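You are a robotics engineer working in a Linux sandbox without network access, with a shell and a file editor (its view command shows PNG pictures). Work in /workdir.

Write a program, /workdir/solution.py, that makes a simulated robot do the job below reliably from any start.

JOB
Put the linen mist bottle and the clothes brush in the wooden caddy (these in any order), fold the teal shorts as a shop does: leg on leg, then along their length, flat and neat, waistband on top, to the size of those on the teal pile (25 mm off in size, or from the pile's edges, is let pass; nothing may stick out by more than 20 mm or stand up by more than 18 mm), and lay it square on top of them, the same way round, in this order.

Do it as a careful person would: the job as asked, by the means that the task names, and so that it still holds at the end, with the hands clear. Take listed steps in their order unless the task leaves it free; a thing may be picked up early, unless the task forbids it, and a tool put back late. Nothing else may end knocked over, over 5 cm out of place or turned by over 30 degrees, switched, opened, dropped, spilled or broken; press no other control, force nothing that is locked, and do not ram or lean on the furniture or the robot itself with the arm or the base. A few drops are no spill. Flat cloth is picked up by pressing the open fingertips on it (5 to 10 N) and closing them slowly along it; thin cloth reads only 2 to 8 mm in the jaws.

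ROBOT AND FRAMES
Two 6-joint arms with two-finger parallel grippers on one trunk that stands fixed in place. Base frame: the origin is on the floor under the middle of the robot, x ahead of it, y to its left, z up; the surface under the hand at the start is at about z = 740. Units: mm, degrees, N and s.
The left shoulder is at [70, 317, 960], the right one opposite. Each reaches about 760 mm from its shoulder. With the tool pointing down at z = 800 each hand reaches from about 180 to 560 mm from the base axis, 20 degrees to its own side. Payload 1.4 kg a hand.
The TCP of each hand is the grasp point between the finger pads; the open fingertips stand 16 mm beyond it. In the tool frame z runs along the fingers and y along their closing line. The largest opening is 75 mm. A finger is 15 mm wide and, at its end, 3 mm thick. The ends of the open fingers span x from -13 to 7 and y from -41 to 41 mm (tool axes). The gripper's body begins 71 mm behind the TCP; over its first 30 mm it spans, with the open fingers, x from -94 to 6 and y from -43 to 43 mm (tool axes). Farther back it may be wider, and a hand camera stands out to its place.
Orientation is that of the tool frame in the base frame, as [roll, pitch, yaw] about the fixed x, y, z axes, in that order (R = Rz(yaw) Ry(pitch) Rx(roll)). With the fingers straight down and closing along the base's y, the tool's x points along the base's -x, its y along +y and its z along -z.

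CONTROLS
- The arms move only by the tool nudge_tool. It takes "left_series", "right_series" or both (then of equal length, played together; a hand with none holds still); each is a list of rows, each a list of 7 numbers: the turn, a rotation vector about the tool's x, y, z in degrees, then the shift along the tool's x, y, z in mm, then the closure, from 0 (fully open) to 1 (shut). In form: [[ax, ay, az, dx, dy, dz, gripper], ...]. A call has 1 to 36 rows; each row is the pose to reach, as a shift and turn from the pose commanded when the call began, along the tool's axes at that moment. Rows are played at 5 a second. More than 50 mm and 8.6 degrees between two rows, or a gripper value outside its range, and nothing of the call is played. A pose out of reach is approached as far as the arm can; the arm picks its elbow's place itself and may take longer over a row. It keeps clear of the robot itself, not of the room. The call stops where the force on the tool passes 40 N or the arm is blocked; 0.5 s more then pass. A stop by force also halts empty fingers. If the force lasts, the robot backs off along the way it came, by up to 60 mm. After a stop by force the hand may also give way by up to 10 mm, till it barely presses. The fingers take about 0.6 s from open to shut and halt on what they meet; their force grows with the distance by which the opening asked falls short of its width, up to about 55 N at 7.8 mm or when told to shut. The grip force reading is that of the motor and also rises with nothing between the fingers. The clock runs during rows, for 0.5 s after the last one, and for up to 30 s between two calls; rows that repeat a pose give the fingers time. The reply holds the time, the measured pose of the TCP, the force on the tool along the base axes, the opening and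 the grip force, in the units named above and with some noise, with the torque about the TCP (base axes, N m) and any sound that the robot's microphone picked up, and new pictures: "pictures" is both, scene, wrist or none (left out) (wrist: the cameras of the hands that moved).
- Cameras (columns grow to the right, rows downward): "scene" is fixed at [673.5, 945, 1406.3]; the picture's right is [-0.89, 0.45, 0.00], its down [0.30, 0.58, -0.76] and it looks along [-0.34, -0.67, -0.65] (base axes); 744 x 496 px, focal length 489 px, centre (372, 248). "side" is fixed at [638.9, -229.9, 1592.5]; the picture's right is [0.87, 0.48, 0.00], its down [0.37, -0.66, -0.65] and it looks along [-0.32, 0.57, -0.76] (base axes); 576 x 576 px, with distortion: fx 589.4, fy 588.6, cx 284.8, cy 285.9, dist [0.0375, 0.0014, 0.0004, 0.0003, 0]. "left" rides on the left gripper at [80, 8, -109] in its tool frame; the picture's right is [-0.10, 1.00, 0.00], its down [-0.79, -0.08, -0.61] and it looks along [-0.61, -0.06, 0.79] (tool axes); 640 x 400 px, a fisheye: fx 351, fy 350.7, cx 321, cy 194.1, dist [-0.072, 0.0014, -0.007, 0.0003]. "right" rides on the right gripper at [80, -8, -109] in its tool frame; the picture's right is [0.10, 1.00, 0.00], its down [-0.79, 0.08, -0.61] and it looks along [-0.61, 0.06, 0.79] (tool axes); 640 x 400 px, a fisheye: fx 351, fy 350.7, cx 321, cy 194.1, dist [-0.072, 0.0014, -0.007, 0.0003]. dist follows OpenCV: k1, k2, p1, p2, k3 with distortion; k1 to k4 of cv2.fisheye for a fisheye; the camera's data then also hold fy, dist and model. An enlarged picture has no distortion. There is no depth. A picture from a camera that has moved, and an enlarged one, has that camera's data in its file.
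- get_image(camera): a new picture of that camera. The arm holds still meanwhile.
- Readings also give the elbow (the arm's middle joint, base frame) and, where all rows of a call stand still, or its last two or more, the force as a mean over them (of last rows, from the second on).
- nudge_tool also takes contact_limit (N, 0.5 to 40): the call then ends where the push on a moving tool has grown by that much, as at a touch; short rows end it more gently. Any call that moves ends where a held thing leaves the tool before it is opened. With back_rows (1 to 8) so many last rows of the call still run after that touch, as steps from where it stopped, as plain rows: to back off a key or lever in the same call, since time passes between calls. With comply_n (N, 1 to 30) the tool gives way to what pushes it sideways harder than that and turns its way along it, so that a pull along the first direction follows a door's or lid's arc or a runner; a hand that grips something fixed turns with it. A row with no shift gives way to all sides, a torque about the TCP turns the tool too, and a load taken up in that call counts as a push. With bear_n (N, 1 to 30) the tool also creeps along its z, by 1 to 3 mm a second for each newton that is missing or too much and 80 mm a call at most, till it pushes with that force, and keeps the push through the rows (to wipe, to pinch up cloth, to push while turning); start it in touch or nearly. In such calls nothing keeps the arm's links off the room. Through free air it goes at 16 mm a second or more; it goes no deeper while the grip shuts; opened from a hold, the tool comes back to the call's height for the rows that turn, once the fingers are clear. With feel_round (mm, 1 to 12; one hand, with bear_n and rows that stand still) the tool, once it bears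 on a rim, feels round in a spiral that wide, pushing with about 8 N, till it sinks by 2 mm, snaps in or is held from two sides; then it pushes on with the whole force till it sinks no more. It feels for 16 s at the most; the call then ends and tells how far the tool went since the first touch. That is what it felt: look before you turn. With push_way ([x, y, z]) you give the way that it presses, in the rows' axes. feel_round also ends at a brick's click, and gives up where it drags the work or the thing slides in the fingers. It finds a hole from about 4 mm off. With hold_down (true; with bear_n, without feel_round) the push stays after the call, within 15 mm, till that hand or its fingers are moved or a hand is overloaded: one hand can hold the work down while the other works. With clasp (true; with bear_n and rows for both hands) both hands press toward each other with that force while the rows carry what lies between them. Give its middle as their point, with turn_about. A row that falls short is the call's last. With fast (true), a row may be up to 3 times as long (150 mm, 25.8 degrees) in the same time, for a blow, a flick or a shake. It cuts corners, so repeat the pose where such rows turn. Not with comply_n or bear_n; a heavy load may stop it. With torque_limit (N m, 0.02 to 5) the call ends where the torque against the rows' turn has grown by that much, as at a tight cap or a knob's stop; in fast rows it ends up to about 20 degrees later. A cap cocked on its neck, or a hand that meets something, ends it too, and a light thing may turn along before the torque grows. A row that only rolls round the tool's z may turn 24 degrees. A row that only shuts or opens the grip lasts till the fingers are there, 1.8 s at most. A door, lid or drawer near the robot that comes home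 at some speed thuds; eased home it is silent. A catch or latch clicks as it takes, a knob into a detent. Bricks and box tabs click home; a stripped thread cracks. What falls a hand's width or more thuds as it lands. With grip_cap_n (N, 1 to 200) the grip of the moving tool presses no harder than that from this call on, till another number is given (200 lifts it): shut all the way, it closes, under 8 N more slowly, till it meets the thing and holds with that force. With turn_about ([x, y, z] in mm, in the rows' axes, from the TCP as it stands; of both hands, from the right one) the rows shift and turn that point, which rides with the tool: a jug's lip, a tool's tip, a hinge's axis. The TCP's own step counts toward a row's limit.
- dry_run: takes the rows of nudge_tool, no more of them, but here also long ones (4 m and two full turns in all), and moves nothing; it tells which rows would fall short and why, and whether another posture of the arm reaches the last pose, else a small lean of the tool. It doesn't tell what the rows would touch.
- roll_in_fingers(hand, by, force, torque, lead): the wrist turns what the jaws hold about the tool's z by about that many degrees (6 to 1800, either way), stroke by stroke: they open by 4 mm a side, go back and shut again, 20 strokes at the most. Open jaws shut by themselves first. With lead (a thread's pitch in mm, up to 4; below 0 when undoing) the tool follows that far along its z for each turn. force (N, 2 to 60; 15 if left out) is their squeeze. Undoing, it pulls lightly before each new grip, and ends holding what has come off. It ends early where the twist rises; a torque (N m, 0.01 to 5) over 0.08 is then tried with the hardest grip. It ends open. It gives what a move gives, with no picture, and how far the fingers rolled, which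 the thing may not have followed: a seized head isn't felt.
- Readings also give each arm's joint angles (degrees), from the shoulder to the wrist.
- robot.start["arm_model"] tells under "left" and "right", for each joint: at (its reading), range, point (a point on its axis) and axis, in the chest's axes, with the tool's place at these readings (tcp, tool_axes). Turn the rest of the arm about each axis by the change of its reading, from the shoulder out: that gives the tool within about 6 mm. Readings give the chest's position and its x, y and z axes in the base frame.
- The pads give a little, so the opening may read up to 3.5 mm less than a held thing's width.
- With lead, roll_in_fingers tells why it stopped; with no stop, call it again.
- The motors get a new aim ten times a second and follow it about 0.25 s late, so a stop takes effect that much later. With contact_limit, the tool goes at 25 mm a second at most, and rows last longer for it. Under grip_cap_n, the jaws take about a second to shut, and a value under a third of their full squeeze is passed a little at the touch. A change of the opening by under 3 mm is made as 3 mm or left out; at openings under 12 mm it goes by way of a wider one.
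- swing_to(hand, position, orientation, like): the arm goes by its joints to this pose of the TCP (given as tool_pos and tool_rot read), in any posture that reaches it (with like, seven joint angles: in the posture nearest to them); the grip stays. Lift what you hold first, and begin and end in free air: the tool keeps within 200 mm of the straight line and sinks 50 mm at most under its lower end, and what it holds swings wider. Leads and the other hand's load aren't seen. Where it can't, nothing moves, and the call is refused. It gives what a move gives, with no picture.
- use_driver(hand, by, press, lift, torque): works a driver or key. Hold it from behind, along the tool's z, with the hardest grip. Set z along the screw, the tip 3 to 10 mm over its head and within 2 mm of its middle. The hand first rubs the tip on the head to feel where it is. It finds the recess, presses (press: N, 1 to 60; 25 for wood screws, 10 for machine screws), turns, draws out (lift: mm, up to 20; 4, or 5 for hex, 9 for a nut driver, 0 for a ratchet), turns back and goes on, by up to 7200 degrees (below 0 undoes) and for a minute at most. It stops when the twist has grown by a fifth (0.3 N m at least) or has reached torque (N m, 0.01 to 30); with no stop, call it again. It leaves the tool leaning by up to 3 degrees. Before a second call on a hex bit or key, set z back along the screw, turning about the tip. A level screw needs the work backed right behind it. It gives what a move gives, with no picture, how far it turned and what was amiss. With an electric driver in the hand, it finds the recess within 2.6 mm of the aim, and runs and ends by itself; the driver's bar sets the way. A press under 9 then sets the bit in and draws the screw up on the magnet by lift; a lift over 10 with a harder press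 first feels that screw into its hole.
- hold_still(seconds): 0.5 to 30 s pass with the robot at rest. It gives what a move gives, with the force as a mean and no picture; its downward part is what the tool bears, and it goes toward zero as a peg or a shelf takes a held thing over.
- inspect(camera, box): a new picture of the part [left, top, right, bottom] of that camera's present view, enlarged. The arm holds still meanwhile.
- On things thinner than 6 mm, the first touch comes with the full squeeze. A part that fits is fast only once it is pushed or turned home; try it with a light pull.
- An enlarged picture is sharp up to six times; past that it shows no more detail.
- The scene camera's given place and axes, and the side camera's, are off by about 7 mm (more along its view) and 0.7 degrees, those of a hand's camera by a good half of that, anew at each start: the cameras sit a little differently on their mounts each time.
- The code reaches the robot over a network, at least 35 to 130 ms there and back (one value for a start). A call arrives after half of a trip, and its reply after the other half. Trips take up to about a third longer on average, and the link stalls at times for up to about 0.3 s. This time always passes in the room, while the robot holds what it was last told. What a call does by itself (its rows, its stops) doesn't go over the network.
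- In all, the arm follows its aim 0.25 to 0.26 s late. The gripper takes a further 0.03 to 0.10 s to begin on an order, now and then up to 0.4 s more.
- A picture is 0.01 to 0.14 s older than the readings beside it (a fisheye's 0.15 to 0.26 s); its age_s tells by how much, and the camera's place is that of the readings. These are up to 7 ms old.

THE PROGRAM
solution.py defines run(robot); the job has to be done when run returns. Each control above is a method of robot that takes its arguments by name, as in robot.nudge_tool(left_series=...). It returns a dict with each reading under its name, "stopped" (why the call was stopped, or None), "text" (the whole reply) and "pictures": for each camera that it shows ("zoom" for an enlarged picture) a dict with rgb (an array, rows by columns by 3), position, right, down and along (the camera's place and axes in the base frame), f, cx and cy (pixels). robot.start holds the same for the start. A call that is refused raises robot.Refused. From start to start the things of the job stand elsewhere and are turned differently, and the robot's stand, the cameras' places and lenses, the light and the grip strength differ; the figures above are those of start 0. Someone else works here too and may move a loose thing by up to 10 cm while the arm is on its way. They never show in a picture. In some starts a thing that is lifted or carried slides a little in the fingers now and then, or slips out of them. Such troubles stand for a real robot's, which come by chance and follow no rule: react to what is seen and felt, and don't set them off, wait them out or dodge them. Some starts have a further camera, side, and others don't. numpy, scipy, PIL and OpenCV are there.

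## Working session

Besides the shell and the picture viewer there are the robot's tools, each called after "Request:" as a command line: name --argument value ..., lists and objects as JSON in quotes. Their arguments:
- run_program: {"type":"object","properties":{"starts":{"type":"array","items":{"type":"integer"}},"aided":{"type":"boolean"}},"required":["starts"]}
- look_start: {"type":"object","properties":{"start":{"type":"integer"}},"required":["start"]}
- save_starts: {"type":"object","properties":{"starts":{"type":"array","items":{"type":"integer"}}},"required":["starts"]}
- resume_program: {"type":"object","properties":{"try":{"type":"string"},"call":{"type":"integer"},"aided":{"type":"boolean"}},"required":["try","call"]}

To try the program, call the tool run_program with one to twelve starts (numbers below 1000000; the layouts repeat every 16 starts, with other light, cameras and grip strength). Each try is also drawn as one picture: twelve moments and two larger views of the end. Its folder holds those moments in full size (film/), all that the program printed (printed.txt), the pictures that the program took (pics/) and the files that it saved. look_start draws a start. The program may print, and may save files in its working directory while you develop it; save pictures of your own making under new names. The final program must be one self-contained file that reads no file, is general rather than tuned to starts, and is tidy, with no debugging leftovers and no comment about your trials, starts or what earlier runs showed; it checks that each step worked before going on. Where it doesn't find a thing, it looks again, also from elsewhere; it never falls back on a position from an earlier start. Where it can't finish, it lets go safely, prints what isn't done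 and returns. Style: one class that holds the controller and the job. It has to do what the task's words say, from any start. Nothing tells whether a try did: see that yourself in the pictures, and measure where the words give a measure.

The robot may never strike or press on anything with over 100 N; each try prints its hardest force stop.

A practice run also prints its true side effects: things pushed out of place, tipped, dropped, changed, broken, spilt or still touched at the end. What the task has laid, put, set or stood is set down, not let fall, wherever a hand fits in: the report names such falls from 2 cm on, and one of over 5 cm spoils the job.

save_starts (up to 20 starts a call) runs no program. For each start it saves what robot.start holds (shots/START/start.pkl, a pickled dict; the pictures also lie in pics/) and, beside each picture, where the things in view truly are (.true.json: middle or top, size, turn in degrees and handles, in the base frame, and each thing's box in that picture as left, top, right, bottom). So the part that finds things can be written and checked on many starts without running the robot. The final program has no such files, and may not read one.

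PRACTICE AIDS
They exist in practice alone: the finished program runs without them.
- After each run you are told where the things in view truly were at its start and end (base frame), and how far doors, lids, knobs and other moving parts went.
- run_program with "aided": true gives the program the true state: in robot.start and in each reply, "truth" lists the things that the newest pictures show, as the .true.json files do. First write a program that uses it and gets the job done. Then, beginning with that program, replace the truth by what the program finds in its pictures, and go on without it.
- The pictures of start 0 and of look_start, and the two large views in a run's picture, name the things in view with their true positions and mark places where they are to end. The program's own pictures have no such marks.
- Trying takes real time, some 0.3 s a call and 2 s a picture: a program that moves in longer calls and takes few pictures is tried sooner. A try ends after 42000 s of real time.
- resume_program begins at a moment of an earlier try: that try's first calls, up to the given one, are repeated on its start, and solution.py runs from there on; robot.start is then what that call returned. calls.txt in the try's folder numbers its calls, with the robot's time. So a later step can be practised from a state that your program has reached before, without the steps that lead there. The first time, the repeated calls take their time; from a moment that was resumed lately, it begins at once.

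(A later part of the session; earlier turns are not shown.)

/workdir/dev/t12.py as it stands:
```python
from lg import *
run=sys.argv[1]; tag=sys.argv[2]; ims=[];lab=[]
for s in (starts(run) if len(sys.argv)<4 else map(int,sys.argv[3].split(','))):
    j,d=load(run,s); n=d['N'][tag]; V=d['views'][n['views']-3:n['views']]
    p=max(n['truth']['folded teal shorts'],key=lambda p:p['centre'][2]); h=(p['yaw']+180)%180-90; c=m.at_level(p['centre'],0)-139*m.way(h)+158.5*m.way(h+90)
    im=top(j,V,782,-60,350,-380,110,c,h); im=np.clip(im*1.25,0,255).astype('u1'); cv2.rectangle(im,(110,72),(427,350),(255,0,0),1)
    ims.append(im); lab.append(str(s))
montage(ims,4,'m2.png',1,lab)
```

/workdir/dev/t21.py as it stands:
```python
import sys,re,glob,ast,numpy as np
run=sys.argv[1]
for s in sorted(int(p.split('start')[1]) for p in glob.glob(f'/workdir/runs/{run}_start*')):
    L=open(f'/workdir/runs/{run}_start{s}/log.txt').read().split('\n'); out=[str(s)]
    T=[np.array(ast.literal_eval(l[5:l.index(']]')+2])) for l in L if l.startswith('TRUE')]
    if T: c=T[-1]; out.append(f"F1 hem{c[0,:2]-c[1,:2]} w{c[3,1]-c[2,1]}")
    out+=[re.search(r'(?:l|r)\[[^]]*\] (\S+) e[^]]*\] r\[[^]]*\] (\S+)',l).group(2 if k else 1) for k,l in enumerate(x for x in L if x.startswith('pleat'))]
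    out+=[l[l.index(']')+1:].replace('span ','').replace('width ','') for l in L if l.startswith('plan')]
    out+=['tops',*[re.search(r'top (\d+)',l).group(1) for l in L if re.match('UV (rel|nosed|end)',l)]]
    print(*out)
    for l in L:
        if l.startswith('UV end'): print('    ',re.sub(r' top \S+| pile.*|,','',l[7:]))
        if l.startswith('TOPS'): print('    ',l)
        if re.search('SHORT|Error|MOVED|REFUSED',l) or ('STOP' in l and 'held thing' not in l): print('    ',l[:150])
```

Request:
run_program --starts '[48,49,50,51,54,56,57,58,59,61,62,63]' --aided true

```text
start 48: the program ran to its end; ended at 397 s after 303 calls; force stops 0; side effects: none; picture: runs/058_start48/film.png
truly, at the start (base frame, mm): linen mist bottle middle [353.0, 447.0, 799.0], turned -89.0 degrees; wooden caddy top [592.0, 499.0, 746.0], turned -76.0 degrees; clothes brush middle [378.0, 565.0, 754.0], turned -31.0 degrees; teal shorts middle [458.0, 100.0, 743.0], its own corners (two of the hem, then the upper outer ends) [[220.0, 417.0, 746.0], [220.0, -217.0, 746.0], [700.0, -98.0, 747.0], [699.0, 295.0, 751.0]], the middle of its top edge [700.0, 100.0, 742.0], 100% lying open
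truly, at the end (base frame, mm): linen mist bottle middle [617.0, 534.0, 805.0], turned -93.0 degrees; wooden caddy top [592.0, 498.0, 746.0], turned -75.0 degrees; clothes brush middle [591.0, 468.0, 760.0], turned 16.0 degrees; teal shorts middle [549.0, -389.0, 780.0], its own corners (two of the hem, then the upper outer ends) [[595.0, -565.0, 775.0], [591.0, -556.0, 773.0], [679.0, -494.0, 782.0], [694.0, -461.0, 774.0]], the middle of its top edge [726.0, -308.0, 784.0], 32% lying open; folded teal shorts middle [556.0, -411.0, 764.0], turned -100.0 degrees; folded teal shorts middle [550.0, -414.0, 748.0], turned -102.0 degrees; wooden caddy middle [592.0, 498.0, 757.0], turned -75.0 degrees

start 49: the program ran to its end; ended at 467 s after 354 calls; force stops 0; side effects: none; picture: runs/058_start49/film.png
truly, at the start (base frame, mm): linen mist bottle middle [310.0, 467.0, 799.0], turned -114.0 degrees; wooden caddy top [531.0, 526.0, 746.0], turned -54.0 degrees; clothes brush middle [329.0, 539.0, 754.0], turned -16.0 degrees; teal shorts middle [458.0, 100.0, 743.0], its own corners (two of the hem, then the upper outer ends) [[220.0, 417.0, 746.0], [220.0, -217.0, 746.0], [700.0, -98.0, 747.0], [699.0, 295.0, 751.0]], the middle of its top edge [700.0, 100.0, 742.0], 100% lying open; wooden caddy middle [531.0, 526.0, 757.0], turned -54.0 degrees
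truly, at the end (base frame, mm): linen mist bottle middle [542.0, 568.0, 805.0], turned -117.0 degrees; wooden caddy top [533.0, 523.0, 746.0], turned -53.0 degrees; clothes brush middle [542.0, 493.0, 760.0], turned 36.0 degrees; teal shorts middle [448.0, -407.0, 780.0], its own corners (two of the hem, then the upper outer ends) [[548.0, -551.0, 771.0], [531.0, -556.0, 773.0], [601.0, -447.0, 795.0], [608.0, -447.0, 776.0]], the middle of its top edge [582.0, -260.0, 776.0], 30% lying open; folded teal shorts middle [463.0, -418.0, 764.0], turned -80.0 degrees; folded teal shorts middle [460.0, -425.0, 748.0], turned -83.0 degrees; wooden caddy middle [533.0, 523.0, 757.0], turned -53.0 degrees

start 50: the program ran to its end; ended at 405 s after 304 calls; force stops 0; side effects: none; picture: runs/058_start50/film.png
truly, at the start (base frame, mm): linen mist bottle middle [288.0, 453.0, 799.0], turned -79.0 degrees; wooden caddy top [581.0, 505.0, 746.0], turned -92.0 degrees; clothes brush middle [392.0, 534.0, 754.0], turned 22.0 degrees; teal shorts middle [458.0, 100.0, 743.0], its own corners (two of the hem, then the upper outer ends) [[220.0, 417.0, 746.0], [220.0, -217.0, 746.0], [700.0, -98.0, 747.0], [699.0, 295.0, 751.0]], the middle of its top edge [700.0, 100.0, 742.0], 100% lying open
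truly, at the end (base frame, mm): linen mist bottle middle [618.0, 525.0, 805.0], turned -60.0 degrees; wooden caddy top [581.0, 505.0, 746.0], turned -92.0 degrees; clothes brush middle [580.0, 481.0, 760.0], turned -3.0 degrees; teal shorts middle [393.0, -397.0, 780.0], its own corners (two of the hem, then the upper outer ends) [[480.0, -564.0, 777.0], [457.0, -567.0, 773.0], [541.0, -448.0, 789.0], [546.0, -445.0, 776.0]], the middle of its top edge [533.0, -254.0, 778.0], 31% lying open; folded teal shorts middle [404.0, -412.0, 764.0], turned -85.0 degrees; folded teal shorts middle [399.0, -423.0, 748.0], turned -87.0 degrees; wooden caddy middle [581.0, 505.0, 757.0], turned -92.0 degrees

start 51: the program ran to its end; ended at 421 s after 323 calls; force stops 0; side effects: none; picture: runs/058_start51/film.png
truly, at the start (base frame, mm): linen mist bottle middle [280.0, 467.0, 799.0], turned -96.0 degrees; wooden caddy top [535.0, 512.0, 746.0], turned -124.0 degrees; clothes brush middle [284.0, 559.0, 754.0], turned 7.0 degrees; teal shorts middle [458.0, 100.0, 743.0], its own corners (two of the hem, then the upper outer ends) [[220.0, 417.0, 746.0], [220.0, -217.0, 746.0], [700.0, -98.0, 747.0], [699.0, 295.0, 751.0]], the middle of its top edge [700.0, 100.0, 742.0], 100% lying open; wooden caddy middle [535.0, 512.0, 757.0], turned -124.0 degrees
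truly, at the end (base frame, mm): linen mist bottle middle [517.0, 552.0, 805.0], turned -97.0 degrees; wooden caddy top [532.0, 508.0, 746.0], turned -124.0 degrees; clothes brush middle [512.0, 485.0, 760.0], turned -33.0 degrees; teal shorts middle [565.0, -415.0, 781.0], its own corners (two of the hem, then the upper outer ends) [[652.0, -560.0, 774.0], [636.0, -566.0, 773.0], [709.0, -477.0, 801.0], [712.0, -467.0, 776.0]], the middle of its top edge [711.0, -289.0, 780.0], 29% lying open; wooden caddy middle [532.0, 508.0, 757.0], turned -124.0 degrees; folded teal shorts middle [582.0, -428.0, 764.0], turned -83.0 degrees; folded teal shorts middle [577.0, -437.0, 748.0], turned -86.0 degrees

start 54: the program ran to its end; ended at 407 s after 304 calls; force stops 0; side effects: none; picture: runs/058_start54/film.png
truly, at the start (base frame, mm): linen mist bottle middle [367.0, 472.0, 799.0], turned -84.0 degrees; wooden caddy top [576.0, 516.0, 746.0], turned -61.0 degrees; clothes brush middle [351.0, 554.0, 754.0], turned -26.0 degrees; teal shorts middle [458.0, 100.0, 743.0], its own corners (two of the hem, then the upper outer ends) [[220.0, 417.0, 746.0], [220.0, -217.0, 746.0], [700.0, -98.0, 747.0], [699.0, 295.0, 751.0]], the middle of its top edge [700.0, 100.0, 742.0], 100% lying open; wooden caddy middle [576.0, 516.0, 757.0], turned -61.0 degrees
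truly, at the end (base frame, mm): linen mist bottle middle [593.0, 559.0, 805.0], turned -88.0 degrees; wooden caddy top [576.0, 516.0, 746.0], turned -61.0 degrees; clothes brush middle [581.0, 488.0, 760.0], turned 30.0 degrees; teal shorts middle [536.0, -381.0, 781.0], its own corners (two of the hem, then the upper outer ends) [[630.0, -533.0, 773.0], [610.0, -532.0, 774.0], [683.0, -453.0, 777.0], [689.0, -429.0, 766.0]], the middle of its top edge [680.0, -256.0, 790.0], 30% lying open; folded teal shorts middle [537.0, -400.0, 764.0], turned -88.0 degrees; folded teal shorts middle [531.0, -414.0, 748.0], turned -91.0 degrees; wooden caddy middle [576.0, 516.0, 757.0], turned -61.0 degrees

start 56: the program ran to its end; ended at 396 s after 303 calls; force stops 0; side effects: none; picture: runs/058_start56/film.png
truly, at the start (base frame, mm): linen mist bottle middle [395.0, 433.0, 799.0], turned -83.0 degrees; wooden caddy top [598.0, 467.0, 746.0], turned -67.0 degrees; clothes brush middle [321.0, 576.0, 754.0], turned -43.0 degrees; teal shorts middle [458.0, 100.0, 743.0], its own corners (two of the hem, then the upper outer ends) [[220.0, 417.0, 746.0], [220.0, -217.0, 746.0], [700.0, -98.0, 747.0], [699.0, 295.0, 751.0]], the middle of its top edge [700.0, 100.0, 742.0], 100% lying open; wooden caddy middle [598.0, 467.0, 757.0], turned -67.0 degrees
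truly, at the end (base frame, mm): linen mist bottle middle [623.0, 507.0, 805.0], turned -83.0 degrees; wooden caddy top [598.0, 466.0, 746.0], turned -67.0 degrees; clothes brush middle [601.0, 436.0, 760.0], turned 25.0 degrees; teal shorts middle [498.0, -399.0, 780.0], its own corners (two of the hem, then the upper outer ends) [[581.0, -562.0, 767.0], [565.0, -569.0, 772.0], [644.0, -454.0, 787.0], [658.0, -434.0, 767.0]], the middle of its top edge [631.0, -261.0, 788.0], 31% lying open; folded teal shorts middle [498.0, -414.0, 764.0], turned -84.0 degrees; folded teal shorts middle [493.0, -424.0, 748.0], turned -87.0 degrees; wooden caddy middle [598.0, 466.0, 757.0], turned -67.0 degrees

start 57: the program ran to its end; ended at 385 s after 303 calls; force stops 0; side effects: none; picture: runs/058_start57/film.png
truly, at the start (base frame, mm): linen mist bottle middle [380.0, 464.0, 799.0], turned -88.0 degrees; wooden caddy top [541.0, 495.0, 746.0], turned -97.0 degrees; clothes brush middle [281.0, 529.0, 754.0], turned -15.0 degrees; teal shorts middle [458.0, 100.0, 743.0], its own corners (two of the hem, then the upper outer ends) [[220.0, 417.0, 746.0], [220.0, -217.0, 746.0], [700.0, -98.0, 747.0], [699.0, 295.0, 751.0]], the middle of its top edge [700.0, 100.0, 742.0], 100% lying open; wooden caddy middle [541.0, 495.0, 757.0], turned -97.0 degrees
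truly, at the end (base frame, mm): linen mist bottle middle [579.0, 517.0, 805.0], turned -92.0 degrees; wooden caddy top [540.0, 493.0, 746.0], turned -96.0 degrees; clothes brush middle [528.0, 467.0, 760.0], turned -6.0 degrees; teal shorts middle [447.0, -394.0, 780.0], its own corners (two of the hem, then the upper outer ends) [[569.0, -540.0, 764.0], [550.0, -538.0, 772.0], [593.0, -437.0, 792.0], [599.0, -425.0, 777.0]], the middle of its top edge [565.0, -245.0, 779.0], 30% lying open; folded teal shorts middle [457.0, -409.0, 764.0], turned -78.0 degrees; folded teal shorts middle [455.0, -415.0, 748.0], turned -81.0 degrees; wooden caddy middle [540.0, 493.0, 757.0], turned -96.0 degrees

start 58: the program ran to its end; ended at 387 s after 303 calls; force stops 0; side effects: none; picture: runs/058_start58/film.png
truly, at the start (base frame, mm): linen mist bottle middle [427.0, 440.0, 799.0], turned -110.0 degrees; wooden caddy top [591.0, 494.0, 746.0], turned -106.0 degrees; clothes brush middle [302.0, 542.0, 754.0], turned -45.0 degrees; teal shorts middle [458.0, 100.0, 743.0], its own corners (two of the hem, then the upper outer ends) [[220.0, 417.0, 746.0], [220.0, -217.0, 746.0], [700.0, -98.0, 747.0], [699.0, 295.0, 751.0]], the middle of its top edge [700.0, 100.0, 742.0], 100% lying open
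truly, at the end (base frame, mm): linen mist bottle middle [631.0, 509.0, 805.0], turned -111.0 degrees; wooden caddy top [591.0, 492.0, 746.0], turned -106.0 degrees; clothes brush middle [573.0, 466.0, 760.0], turned -17.0 degrees; teal shorts middle [393.0, -395.0, 780.0], its own corners (two of the hem, then the upper outer ends) [[429.0, -568.0, 774.0], [425.0, -565.0, 773.0], [531.0, -475.0, 791.0], [545.0, -466.0, 775.0]], the middle of its top edge [554.0, -282.0, 783.0], 30% lying open; folded teal shorts middle [401.0, -417.0, 764.0], turned -94.0 degrees; folded teal shorts middle [392.0, -425.0, 748.0], turned -96.0 degrees; wooden caddy middle [591.0, 492.0, 757.0], turned -106.0 degrees

start 59: the program ran to its end; ended at 403 s after 303 calls; force stops 0; side effects: none; picture: runs/058_start59/film.png
truly, at the start (base frame, mm): linen mist bottle middle [393.0, 449.0, 799.0], turned -67.0 degrees; wooden caddy top [559.0, 512.0, 746.0], turned -94.0 degrees; clothes brush middle [393.0, 604.0, 754.0], turned 18.0 degrees; teal shorts middle [458.0, 100.0, 743.0], its own corners (two of the hem, then the upper outer ends) [[220.0, 417.0, 746.0], [220.0, -217.0, 746.0], [700.0, -98.0, 747.0], [699.0, 295.0, 751.0]], the middle of its top edge [700.0, 100.0, 742.0], 100% lying open; wooden caddy middle [559.0, 512.0, 757.0], turned -94.0 degrees
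truly, at the end (base frame, mm): linen mist bottle middle [598.0, 533.0, 805.0], turned -68.0 degrees; wooden caddy top [559.0, 510.0, 746.0], turned -93.0 degrees; clothes brush middle [553.0, 482.0, 760.0], turned -3.0 degrees; teal shorts middle [416.0, -421.0, 781.0], its own corners (two of the hem, then the upper outer ends) [[497.0, -588.0, 770.0], [478.0, -589.0, 773.0], [555.0, -489.0, 789.0], [558.0, -488.0, 777.0]], the middle of its top edge [562.0, -296.0, 777.0], 30% lying open; folded teal shorts middle [428.0, -436.0, 764.0], turned -91.0 degrees; folded teal shorts middle [420.0, -448.0, 748.0], turned -94.0 degrees; wooden caddy middle [559.0, 510.0, 757.0], turned -93.0 degrees

start 61: the program ran to its end; ended at 391 s after 303 calls; force stops 0; side effects: none; picture: runs/058_start61/film.png
truly, at the start (base frame, mm): linen mist bottle middle [261.0, 470.0, 799.0], turned -123.0 degrees; wooden caddy top [535.0, 484.0, 746.0], turned -84.0 degrees; clothes brush middle [367.0, 457.0, 754.0], turned -45.0 degrees; teal shorts middle [458.0, 100.0, 743.0], its own corners (two of the hem, then the upper outer ends) [[220.0, 417.0, 746.0], [220.0, -217.0, 746.0], [700.0, -98.0, 747.0], [699.0, 295.0, 751.0]], the middle of its top edge [700.0, 100.0, 742.0], 100% lying open
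truly, at the end (base frame, mm): linen mist bottle middle [564.0, 513.0, 805.0], turned -140.0 degrees; wooden caddy top [535.0, 482.0, 746.0], turned -84.0 degrees; clothes brush middle [533.0, 455.0, 760.0], turned 7.0 degrees; teal shorts middle [516.0, -396.0, 780.0], its own corners (two of the hem, then the upper outer ends) [[604.0, -541.0, 768.0], [581.0, -557.0, 773.0], [665.0, -456.0, 791.0], [667.0, -454.0, 776.0]], the middle of its top edge [659.0, -262.0, 776.0], 30% lying open; folded teal shorts middle [528.0, -407.0, 764.0], turned -86.0 degrees; folded teal shorts middle [523.0, -418.0, 748.0], turned -88.0 degrees; wooden caddy middle [535.0, 482.0, 757.0], turned -84.0 degrees

start 62: the program ran to its end; ended at 400 s after 308 calls; force stops 0; side effects: none; picture: runs/058_start62/film.png
truly, at the start (base frame, mm): linen mist bottle middle [365.0, 466.0, 799.0], turned -116.0 degrees; wooden caddy top [563.0, 515.0, 746.0], turned -88.0 degrees; clothes brush middle [352.0, 582.0, 754.0], turned 23.0 degrees; teal shorts middle [458.0, 100.0, 743.0], its own corners (two of the hem, then the upper outer ends) [[220.0, 417.0, 746.0], [220.0, -217.0, 746.0], [700.0, -98.0, 747.0], [699.0, 295.0, 751.0]], the middle of its top edge [700.0, 100.0, 742.0], 100% lying open; wooden caddy middle [563.0, 515.0, 757.0], turned -88.0 degrees
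truly, at the end (base frame, mm): linen mist bottle middle [595.0, 541.0, 805.0], turned -125.0 degrees; wooden caddy top [563.0, 513.0, 746.0], turned -88.0 degrees; clothes brush middle [554.0, 483.0, 760.0], turned 1.0 degrees; teal shorts middle [550.0, -361.0, 781.0], its own corners (two of the hem, then the upper outer ends) [[577.0, -535.0, 774.0], [559.0, -518.0, 774.0], [672.0, -469.0, 790.0], [668.0, -466.0, 775.0]], the middle of its top edge [733.0, -287.0, 775.0], 29% lying open; folded teal shorts middle [564.0, -398.0, 764.0], turned -108.0 degrees; folded teal shorts middle [564.0, -397.0, 748.0], turned -110.0 degrees; wooden caddy middle [563.0, 513.0, 757.0], turned -88.0 degrees

start 63: the program ran to its end; ended at 389 s after 304 calls; force stops 0; side effects: none; picture: runs/058_start63/film.png
truly, at the start (base frame, mm): linen mist bottle middle [345.0, 469.0, 799.0], turned -97.0 degrees; wooden caddy top [517.0, 520.0, 746.0], turned -114.0 degrees; clothes brush middle [351.0, 569.0, 754.0], turned -3.0 degrees; teal shorts middle [458.0, 100.0, 743.0], its own corners (two of the hem, then the upper outer ends) [[220.0, 417.0, 746.0], [220.0, -217.0, 746.0], [700.0, -98.0, 747.0], [699.0, 295.0, 751.0]], the middle of its top edge [700.0, 100.0, 742.0], 100% lying open; wooden caddy middle [517.0, 520.0, 757.0], turned -114.0 degrees
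truly, at the end (base frame, mm): linen mist bottle middle [563.0, 528.0, 805.0], turned -103.0 degrees; wooden caddy top [515.0, 516.0, 746.0], turned -114.0 degrees; clothes brush middle [497.0, 490.0, 760.0], turned -26.0 degrees; teal shorts middle [463.0, -369.0, 780.0], its own corners (two of the hem, then the upper outer ends) [[526.0, -541.0, 777.0], [515.0, -537.0, 774.0], [605.0, -444.0, 790.0], [611.0, -441.0, 778.0]], the middle of its top edge [622.0, -251.0, 778.0], 30% lying open; folded teal shorts middle [479.0, -392.0, 764.0], turned -93.0 degrees; folded teal shorts middle [470.0, -401.0, 748.0], turned -95.0 degrees; wooden caddy middle [515.0, 516.0, 757.0], turned -114.0 degrees
```

```bash
cd /workdir
python3 dev/t21.py 058; grep -h "Stopped\|cloth moved True\|set False\|pick.*False" runs/058_start*/log.txt
```

```text
48 F1 hem[3 0] w23 8.2/42 7.1/32  -8.6 51 280 55 233 tops 810 804
       MOVED 60 linen mist bottle [353. 447. 799.] [352. 445. 846.] -89.0 1
       MOVED 63 linen mist bottle [352. 445. 846.] [615. 534. 851.] -93.0 0
       MOVED 69 linen mist bottle [615. 534. 851.] [617. 535. 805.] -93.0 0
       MOVED 95 clothes brush [378. 565. 754.] [375. 563. 800.] -33.0 0
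       MOVED 98 clothes brush [375. 563. 800.] [590. 469. 808.] 15.0 1
       MOVED 104 clothes brush [590. 469. 808.] [591. 468. 760.] 16.0 0
       MOVED 210 folded teal shorts [ 556. -411.  764.] [ 550. -414.  748.] -102.0 0
       MOVED 212 folded teal shorts [ 550. -414.  748.] [ 556. -411.  764.] -100.0 0
       MOVED 275 folded teal shorts [ 556. -411.  764.] [ 550. -414.  748.] -102.0 0
       MOVED 278 folded teal shorts [ 550. -414.  748.] [ 556. -411.  764.] -100.0 0
     TOPS 10 10 10 10 11 11 3 1 2 3 3 3 3 3 3 3 3 3 4 4 4 4 4 4
     hem [204 -303 775] [199 -295 773] waist [275 -219 782] [284 -184 774] neck [289 -28 784] C [19 -12 795] [6 -281 779] [204 -303 775] [290 -18 781]
49 F1 hem[-7  3] w2 7.9/45 6.9/31  11.1 30 290 55 227 tops 806 800
       MOVED 83 linen mist bottle [309. 465. 799.] [306. 464. 846.] -113.0 0
       MOVED 86 linen mist bottle [306. 464. 846.] [542. 571. 852.] -117.0 0
       MOVED 92 linen mist bottle [542. 571. 852.] [542. 569. 805.] -117.0 0
       MOVED 141 clothes brush [325. 540. 754.] [324. 539. 802.] -18.0 0
       MOVED 144 clothes brush [324. 539. 802.] [540. 495. 808.] 37.0 1
       MOVED 150 clothes brush [540. 495. 808.] [542. 493. 760.] 36.0 0
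       MOVED 323 folded teal shorts [ 463. -418.  764.] [ 460. -425.  748.] -83.0 0
       MOVED 329 folded teal shorts [ 460. -425.  748.] [ 463. -418.  764.] -80.0 0
     TOPS 6 5 3 2 2 3 3 3 3 3 3 4 4 4 4 4 3 1 0 0 0 0 0 0
     hem [200 -304 771] [182 -306 773] waist [270 -211 795] [277 -212 776] neck [284 -24 776] C [284 -24 776] [11 -12 789] [1 -273 784] [200 -304 771]
50 F1 hem[-5  4] w0 7.4/30 6.7/26  5.9 30 290 55 229 tops 808 794
       MOVED 61 linen mist bottle [288. 453. 799.] [284. 452. 847.] -78.0 1
       MOVED 64 linen mist bottle [284. 452. 847.] [618. 528. 856.] -61.0 1
       MOVED 70 linen mist bottle [618. 528. 856.] [618. 526. 805.] -61.0 0
       MOVED 96 clothes brush [392. 534. 754.] [389. 531. 801.] 22.0 0
       MOVED 99 clothes brush [389. 531. 801.] [579. 481. 807.] -3.0 0
       MOVED 105 clothes brush [579. 481. 807.] [580. 481. 760.] -3.0 0
       MOVED 276 folded teal shorts [ 404. -412.  764.] [ 399. -423.  748.] -87.0 0
       MOVED 279 folded teal shorts [ 399. -423.  748.] [ 404. -412.  764.] -85.0 0
     TOPS 8 8 8 7 6 3 -1 -2 -2 -2 -2 -2 -2 -2 -2 -2 -2 -3 -4 -4 -4 -4 -5 -6
     hem [201 -317 777] [178 -318 773] waist [272 -206 789] [278 -204 776] neck [281 -12 778] C [281 -12 778] [20 -6 779] [-6 -269 775] [201 -317 777]
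51 F1 hem[-1  5] w10 8.1/58 5.9/43  8.0 36 290 20 229 tops 806 801
       MOVED 60 linen mist bottle [280. 467. 799.] [279. 464. 845.] -96.0 0
       MOVED 63 linen mist bottle [279. 464. 845.] [518. 556. 851.] -103.0 0
       MOVED 69 linen mist bottle [518. 556. 851.] [518. 555. 805.] -103.0 0
       MOVED 90 clothes brush [284. 559. 754.] [267. 461. 754.] 6.0 0
       MOVED 115 clothes brush [267. 461. 754.] [265. 460. 801.] 6.0 0
       MOVED 118 clothes brush [265. 460. 801.] [512. 486. 804.] -34.0 0
       MOVED 124 clothes brush [512. 486. 804.] [512. 485. 760.] -33.0 0
       MOVED 295 folded teal shorts [ 581. -428.  764.] [ 577. -437.  748.] -86.0 0
       MOVED 298 folded teal shorts [ 577. -437.  748.] [ 581. -428.  764.] -83.0 0
     TOPS 6 5 6 7 7 7 7 7 7 7 7 7 7 6 7 6 5 5 2 2 2 2 2 2
     hem [192 -298 774] [176 -302 773] waist [259 -223 801] [263 -213 776] neck [284 -36 780] C [284 -36 780] [15 -6 785] [-11 -264 782] [192 -298 774]
54 F1 hem[-2  7] w15 6.8/31 6.6/33  3.5 36 290 55 228 tops 809 799
       MOVED 60 linen mist bottle [367. 472. 799.] [364. 470. 844.] -84.0 1
       MOVED 63 linen mist bottle [364. 470. 844.] [590. 564. 853.] -87.0 0
       MOVED 69 linen mist bottle [590. 564. 853.] [593. 559. 805.] -88.0 0
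       MOVED 95 clothes brush [351. 554. 754.] [347. 550. 799.] -27.0 1
       MOVED 98 clothes brush [347. 550. 799.] [582. 489. 812.] 30.0 2
       MOVED 104 clothes brush [582. 489. 812.] [581. 488. 760.] 30.0 0
       SHORT 207 lifted right row 15 (row 15: the arm is stretched; short by 11.0 mm and 1.0 degrees)
       MOVED 273 folded teal shorts [ 537. -401.  764.] [ 531. -414.  748.] -91.0 0
       MOVED 279 folded teal shorts [ 531. -414.  748.] [ 537. -401.  764.] -88.0 0
     TOPS 9 8 8 7 6 4 -1 -1 -1 -1 -1 -2 -2 -2 -2 -2 -2 -2 -2 -1 -1 -1 -1 -1
     hem [227 -295 773] [207 -293 774] waist [283 -217 777] [290 -193 766] neck [287 -20 790] C [288 -19 780] [22 -10 795] [14 -276 779] [227 -295 773]
56 F1 hem[-3 10] w15 7.7/23 5.1/56  7.1 30 290 55 234 tops 807 797
       MOVED 60 linen mist bottle [395. 433. 799.] [392. 434. 846.] -83.0 1
       MOVED 63 linen mist bottle [392. 434. 846.] [621. 508. 849.] -84.0 0
       MOVED 69 linen mist bottle [621. 508. 849.] [622. 508. 805.] -84.0 0
       MOVED 95 clothes brush [321. 576. 754.] [319. 574. 799.] -44.0 0
       MOVED 98 clothes brush [319. 574. 799.] [601. 436. 805.] 25.0 1
       MOVED 104 clothes brush [601. 436. 805.] [601. 436. 760.] 25.0 0
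       MOVED 275 folded teal shorts [ 498. -414.  764.] [ 493. -424.  748.] -87.0 0
       MOVED 278 folded teal shorts [ 493. -424.  748.] [ 498. -414.  764.] -84.0 0
     TOPS 7 5 -2 0 0 0 0 0 0 0 0 -1 -3 -3 -3 -3 -3 -3 -3 -3 -3 -3 -3 -3
     hem [206 -314 767] [189 -320 772] waist [280 -214 787] [296 -195 767] neck [287 -20 788] C [289 -19 779] [27 -5 782] [2 -267 772] [206 -314 767]
57 F1 hem[-7  4] w4 8.7/52 6.2/33  12.4 30 290 55 230 tops 804 796
       MOVED 60 linen mist bottle [380. 464. 799.] [377. 462. 845.] -88.0 0
       MOVED 63 linen mist bottle [377. 462. 845.] [578. 517. 848.] -92.0 2
       MOVED 69 linen mist bottle [578. 517. 848.] [580. 518. 805.] -92.0 0
       MOVED 95 clothes brush [281. 529. 754.] [279. 526. 800.] -15.0 0
       MOVED 98 clothes brush [279. 526. 800.] [527. 468. 804.] -7.0 0
       MOVED 104 clothes brush [527. 468. 804.] [528. 467. 760.] -6.0 0
       MOVED 275 folded teal shorts [ 457. -409.  764.] [ 455. -415.  748.] -81.0 0
       MOVED 278 folded teal shorts [ 455. -415.  748.] [ 457. -409.  764.] -78.0 0
     TOPS 4 4 4 3 2 2 -1 -3 -3 -3 -3 -3 -3 -3 -3 -3 -3 -2 -2 -2 -3 -4 -4 -4
     hem [221 -310 764] [203 -304 772] waist [266 -214 792] [275 -204 777] neck [279 -21 779] C [279 -21 779] [23 -7 791] [0 -270 774] [221 -310 764]
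58 F1 hem[-1  0] w7 7.7/30 6.2/57  -3.9 30 290 55 226 tops 804 798
       MOVED 60 linen mist bottle [427. 440. 799.] [424. 438. 844.] -110.0 1
       MOVED 63 linen mist bottle [424. 438. 844.] [632. 510. 852.] -111.0 0
       MOVED 69 linen mist bottle [632. 510. 852.] [632. 510. 805.] -111.0 0
       MOVED 95 clothes brush [302. 542. 754.] [304. 544. 801.] -47.0 0
       MOVED 98 clothes brush [304. 544. 801.] [574. 468. 807.] -18.0 4
       MOVED 104 clothes brush [574. 468. 807.] [573. 466. 760.] -17.0 0
       MOVED 275 folded teal shorts [ 401. -417.  764.] [ 392. -425.  748.] -96.0 0
       MOVED 278 folded teal shorts [ 392. -425.  748.] [ 401. -417.  764.] -94.0 0
     TOPS 4 2 0 -1 0 1 1 1 1 1 1 -1 -2 -2 -2 -2 -2 -2 -2 -2 -2 -2 -2 -2
     hem [177 -307 774] [173 -304 773] waist [273 -207 791] [286 -197 775] neck [282 -13 783] C [19 -2 786] [-7 -263 776] [177 -307 774] [282 -13 783]
59 F1 hem[-10   8] w-1 8.7/56 6.8/33  -0.6 30 290 55 228 tops 806 797
       MOVED 60 linen mist bottle [393. 449. 799.] [390. 447. 844.] -67.0 1
       MOVED 63 linen mist bottle [390. 447. 844.] [594. 535. 849.] -68.0 1
       MOVED 69 linen mist bottle [594. 535. 849.] [598. 534. 805.] -68.0 0
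       MOVED 95 clothes brush [393. 604. 754.] [391. 601. 800.] 18.0 1
       MOVED 98 clothes brush [391. 601. 800.] [550. 484. 805.] -3.0 0
       MOVED 104 clothes brush [550. 484. 805.] [553. 482. 760.] -3.0 0
       MOVED 272 folded teal shorts [ 428. -436.  764.] [ 420. -448.  748.] -94.0 0
       MOVED 278 folded teal shorts [ 420. -448.  748.] [ 428. -436.  764.] -91.0 0
     TOPS 6 6 6 6 5 4 -2 -2 -2 -2 -2 -2 -2 -2 -2 -2 -2 -2 -2 -2 -2 -3 -3 -3
     hem [211 -309 770] [192 -311 773] waist [267 -209 789] [270 -208 777] neck [271 -16 777] C [16 -11 783] [0 -273 778] [211 -309 770] [271 -16 777]
61 F1 hem[-5  5] w5 7.5/45 6.3/29  5.6 33 290 55 227 tops 804 798
       MOVED 60 linen mist bottle [261. 470. 799.] [260. 468. 846.] -123.0 0
       MOVED 63 linen mist bottle [260. 468. 846.] [565. 516. 852.] -139.0 1
       MOVED 69 linen mist bottle [565. 516. 852.] [564. 514. 805.] -140.0 0
       MOVED 95 clothes brush [367. 457. 754.] [367. 457. 800.] -47.0 0
       MOVED 98 clothes brush [367. 457. 800.] [529. 456. 806.] 7.0 1
       MOVED 104 clothes brush [529. 456. 806.] [533. 455. 760.] 7.0 0
       MOVED 272 folded teal shorts [ 528. -407.  764.] [ 523. -418.  748.] -88.0 0
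       MOVED 278 folded teal shorts [ 523. -418.  748.] [ 528. -407.  764.] -86.0 0
     TOPS 4 1 -2 -1 0 0 0 0 0 0 0 -1 -2 -2 -2 -2 -2 -2 -2 -2 -2 -2 -2 -2
     hem [205 -297 768] [181 -312 773] waist [272 -217 791] [274 -215 776] neck [280 -23 776] C [280 -23 776] [11 -15 784] [-5 -269 771] [205 -297 768]
62 F1 hem[-9  3] w-3 9.0/42 6.4/34  -16.7 54 230 0 226 tops 815 802
       MOVED 60 linen mist bottle [365. 466. 799.] [360. 460. 846.] -117.0 1
       MOVED 63 linen mist bottle [360. 460. 846.] [592. 538. 853.] -121.0 0
       MOVED 69 linen mist bottle [592. 538. 853.] [593. 538. 805.] -121.0 0
       MOVED 95 clothes brush [352. 582. 754.] [348. 580. 801.] 22.0 1
       MOVED 98 clothes brush [348. 580. 801.] [553. 486. 810.] 0.0 1
       MOVED 104 clothes brush [553. 486. 810.] [554. 483. 760.] 1.0 0
       MOVED 277 folded teal shorts [ 564. -398.  764.] [ 564. -397.  748.] -110.0 0
       MOVED 283 folded teal shorts [ 564. -397.  748.] [ 564. -398.  764.] -107.0 0
     TOPS 15 15 14 13 12 10 3 3 3 3 3 2 2 3 3 3 3 3 3 2 2 2 2 2
     hem [194 -285 774] [171 -274 774] waist [264 -193 790] [259 -191 775] neck [265 -1 775] C [-6 -9 782] [-8 -253 785] [194 -285 774] [265 -1 775]
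63 F1 hem[-2  1] w7 8.3/40 7.0/30  -3.0 30 290 55 227 tops 804 797
       MOVED 60 linen mist bottle [345. 469. 799.] [344. 468. 846.] -97.0 0
       MOVED 63 linen mist bottle [344. 468. 846.] [563. 532. 849.] -103.0 0
       STOP 64 picked stopped in row 6 (left hand): the force on the tool changed 
       MOVED 70 linen mist bottle [563. 532. 849.] [565. 529. 805.] -103.0 0
       MOVED 96 clothes brush [351. 569. 754.] [350. 564. 800.] -3.0 0
       MOVED 99 clothes brush [350. 564. 800.] [496. 491. 805.] -27.0 0
       MOVED 105 clothes brush [496. 491. 805.] [497. 490. 760.] -26.0 0
       MOVED 273 folded teal shorts [ 479. -392.  764.] [ 470. -401.  748.] -95.0 0
       MOVED 279 folded teal shorts [ 470. -401.  748.] [ 479. -392.  764.] -93.0 0
     TOPS 4 4 3 1 1 -1 -2 -2 -2 -1 -1 -1 -1 -1 -1 -1 -2 -2 -3 -3 -3 -3 -3 -3
     hem [194 -305 777] [183 -301 774] waist [268 -204 790] [273 -201 778] neck [274 -10 778] C [7 -1 787] [-9 -262 770] [194 -305 777] [274 -10 778]
   set False (array([526., 524.,   0.]), 36) None
   set False (array([526., 522.,   0.]), 36) [540. 568.   0.]
   pick find_brush [284. 558. 761.] False
```

```bash
cd /workdir/dev; python3 t12.py 058 end
```

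```text
(no output)
```

View /workdir/dev/m2.png

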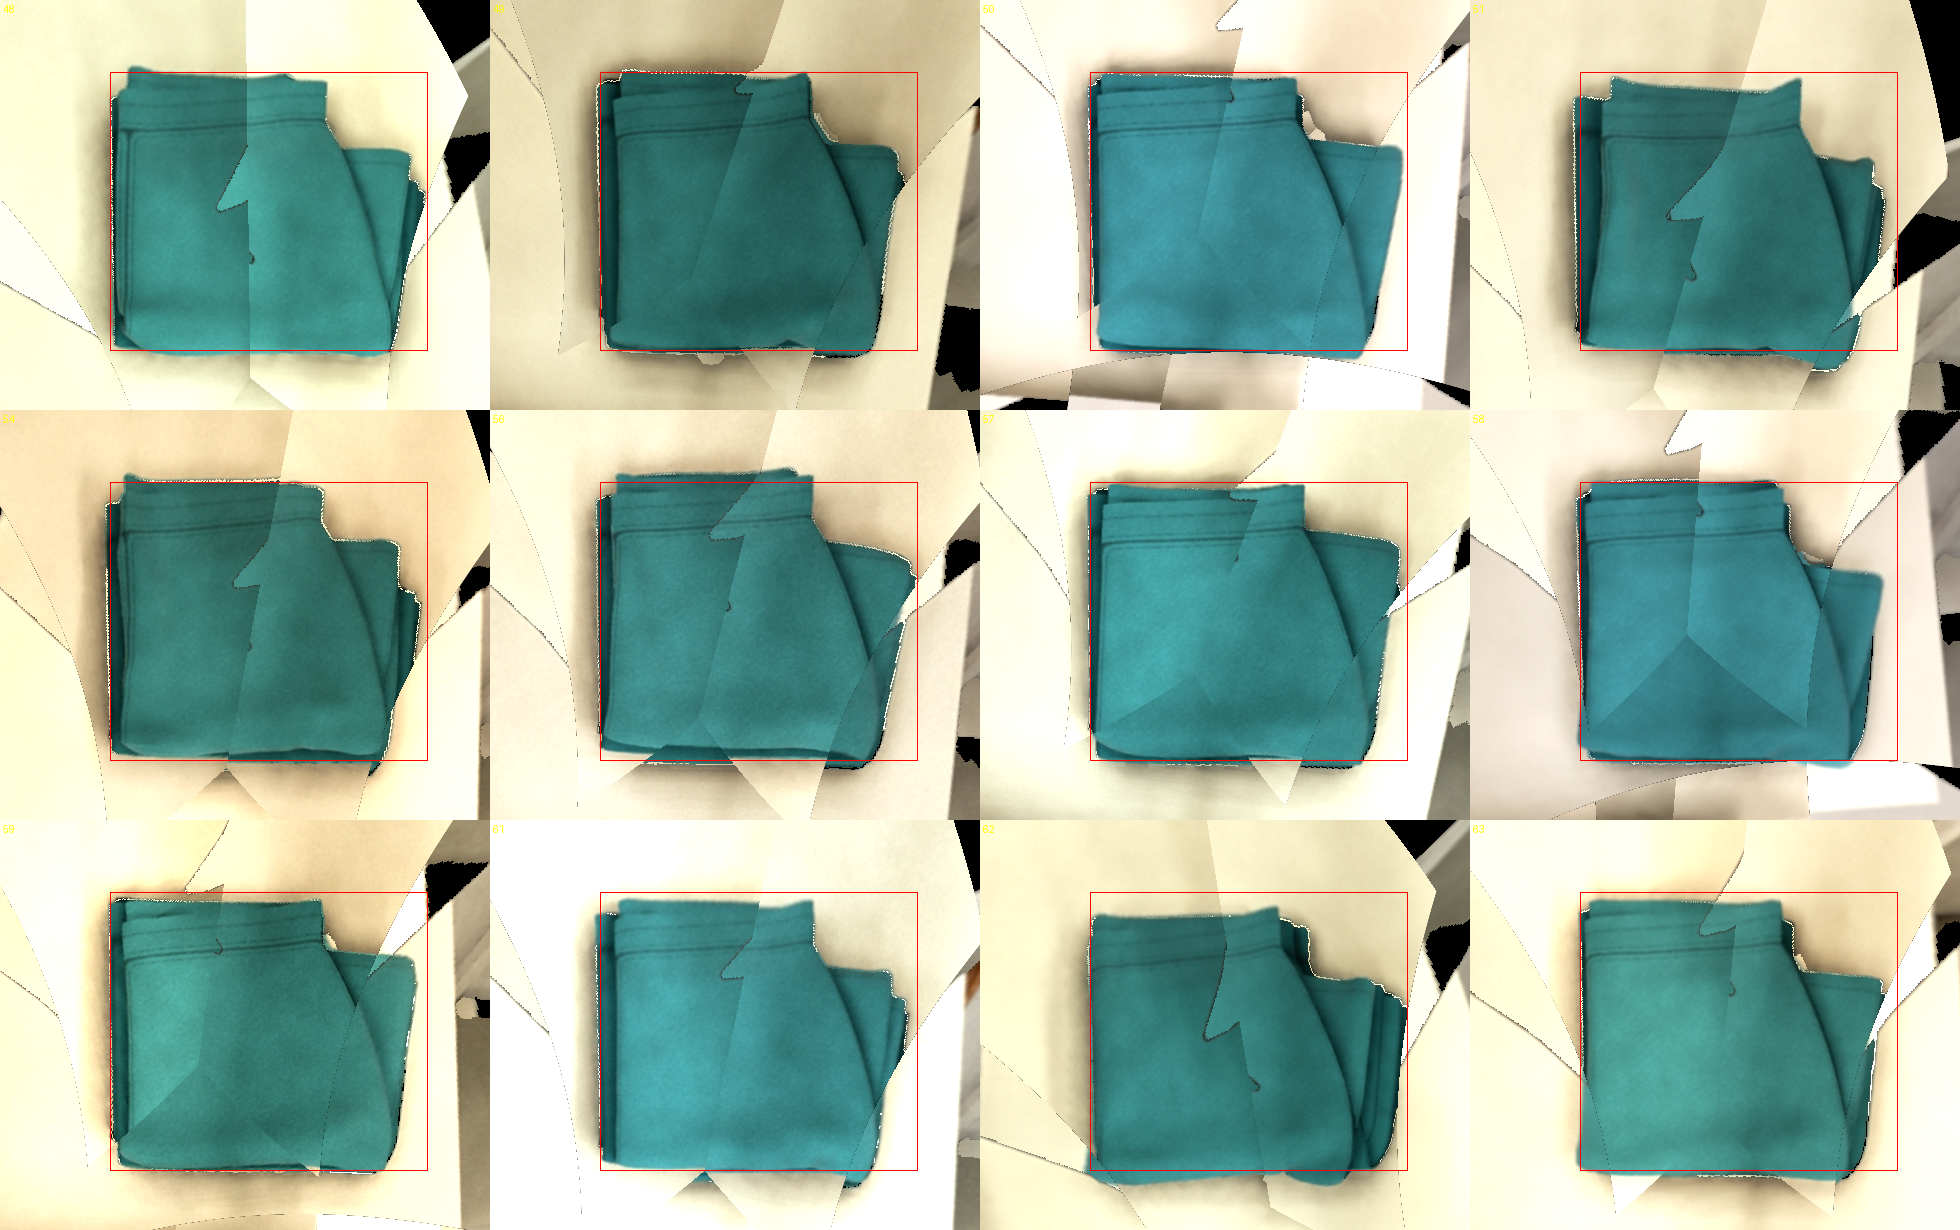

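```bash
cd /workdir; sed -i "s/re.search('SHORT|Error|MOVED|REFUSED',l)/re.search('SHORT|Error|REFUSED|Stopped|False$|set False',l) and 'cloth moved' not in l/" dev/t21.py; sed -E 's/ e\[[^]]*\]//g' runs/058_start49/log.txt | head -32 | cut -c1-170
```

```text
picked 57 t 59 w 87 l[310 470 798] 37.6/27 r[389 119 980] 74.9/0
   pick find_bottle [306. 466. 812.] True
  STOP 58 picked stopped in row 3 (left hand): the held thing left the tool; 
set 62 t 66 w 101 l[289 454 930] 74.9/0 r[389 119 980] 74.9/0
   set False (array([526., 524.,   0.]), 36) None
picked 80 t 86 w 144 l[310 468 798] 37.6/26 r[389 119 980] 74.9/0
   pick find_bottle [306. 464. 812.] True
  MOVED 83 linen mist bottle [309. 465. 799.] [306. 464. 846.] -113.0 0
  MOVED 86 linen mist bottle [306. 464. 846.] [542. 571. 852.] -117.0 0
   lower 3.0 37.6
set 89 t 99 w 169 l[523 560 931] 74.9/0 r[389 119 980] 74.9/0
   set True (array([526., 524.,   0.]), 36) None
  MOVED 92 linen mist bottle [542. 571. 852.] [542. 569. 805.] -117.0 0
picked 115 t 132 w 247 l[333 533 749] 35.3/26 r[389 119 980] 74.9/0
   pick find_brush [326. 536. 761.] True
  STOP 116 picked stopped in row 3 (left hand): the held thing left the tool; 
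set 120 t 139 w 256 l[295 545 931] 74.6/0 r[389 119 980] 74.9/0
   set False (array([526., 522.,   0.]), 36) [540. 568.   0.]
picked 138 t 161 w 300 l[330 534 748] 35.3/27 r[389 119 980] 74.9/0
   pick find_brush [324. 536. 761.] True
  MOVED 141 clothes brush [325. 540. 754.] [324. 539. 802.] -18.0 0
  MOVED 144 clothes brush [324. 539. 802.] [540. 495. 808.] 37.0 1
   lower 2.4 35.3
set 147 t 175 w 325 l[513 478 927] 74.9/0 r[389 119 980] 74.9/0
   set True (array([526., 522.,   0.]), 36) [540. 568.   0.]
  MOVED 150 clothes brush [540. 495. 808.] [542. 493. 760.] 36.0 0
stowed 170 t 202 w 372 l[330 600 980] 74.9/0 r[389 119 980] 74.9/0
shorts 187 t 220 w 391 l[ 260  471 1000] 74.9/0 r[271 -29 980] 74.9/0
   found open shorts [ -0.  218.   99.4   0.  404.   99.4   0.  690.   99.4   0. ]
last 191 t 224 w 396 l[363  99 871] 74.9/0 r[ 292 -381 1000] 74.9/0
   cloth moved False
   pinched left 8 3.0 14.2
```

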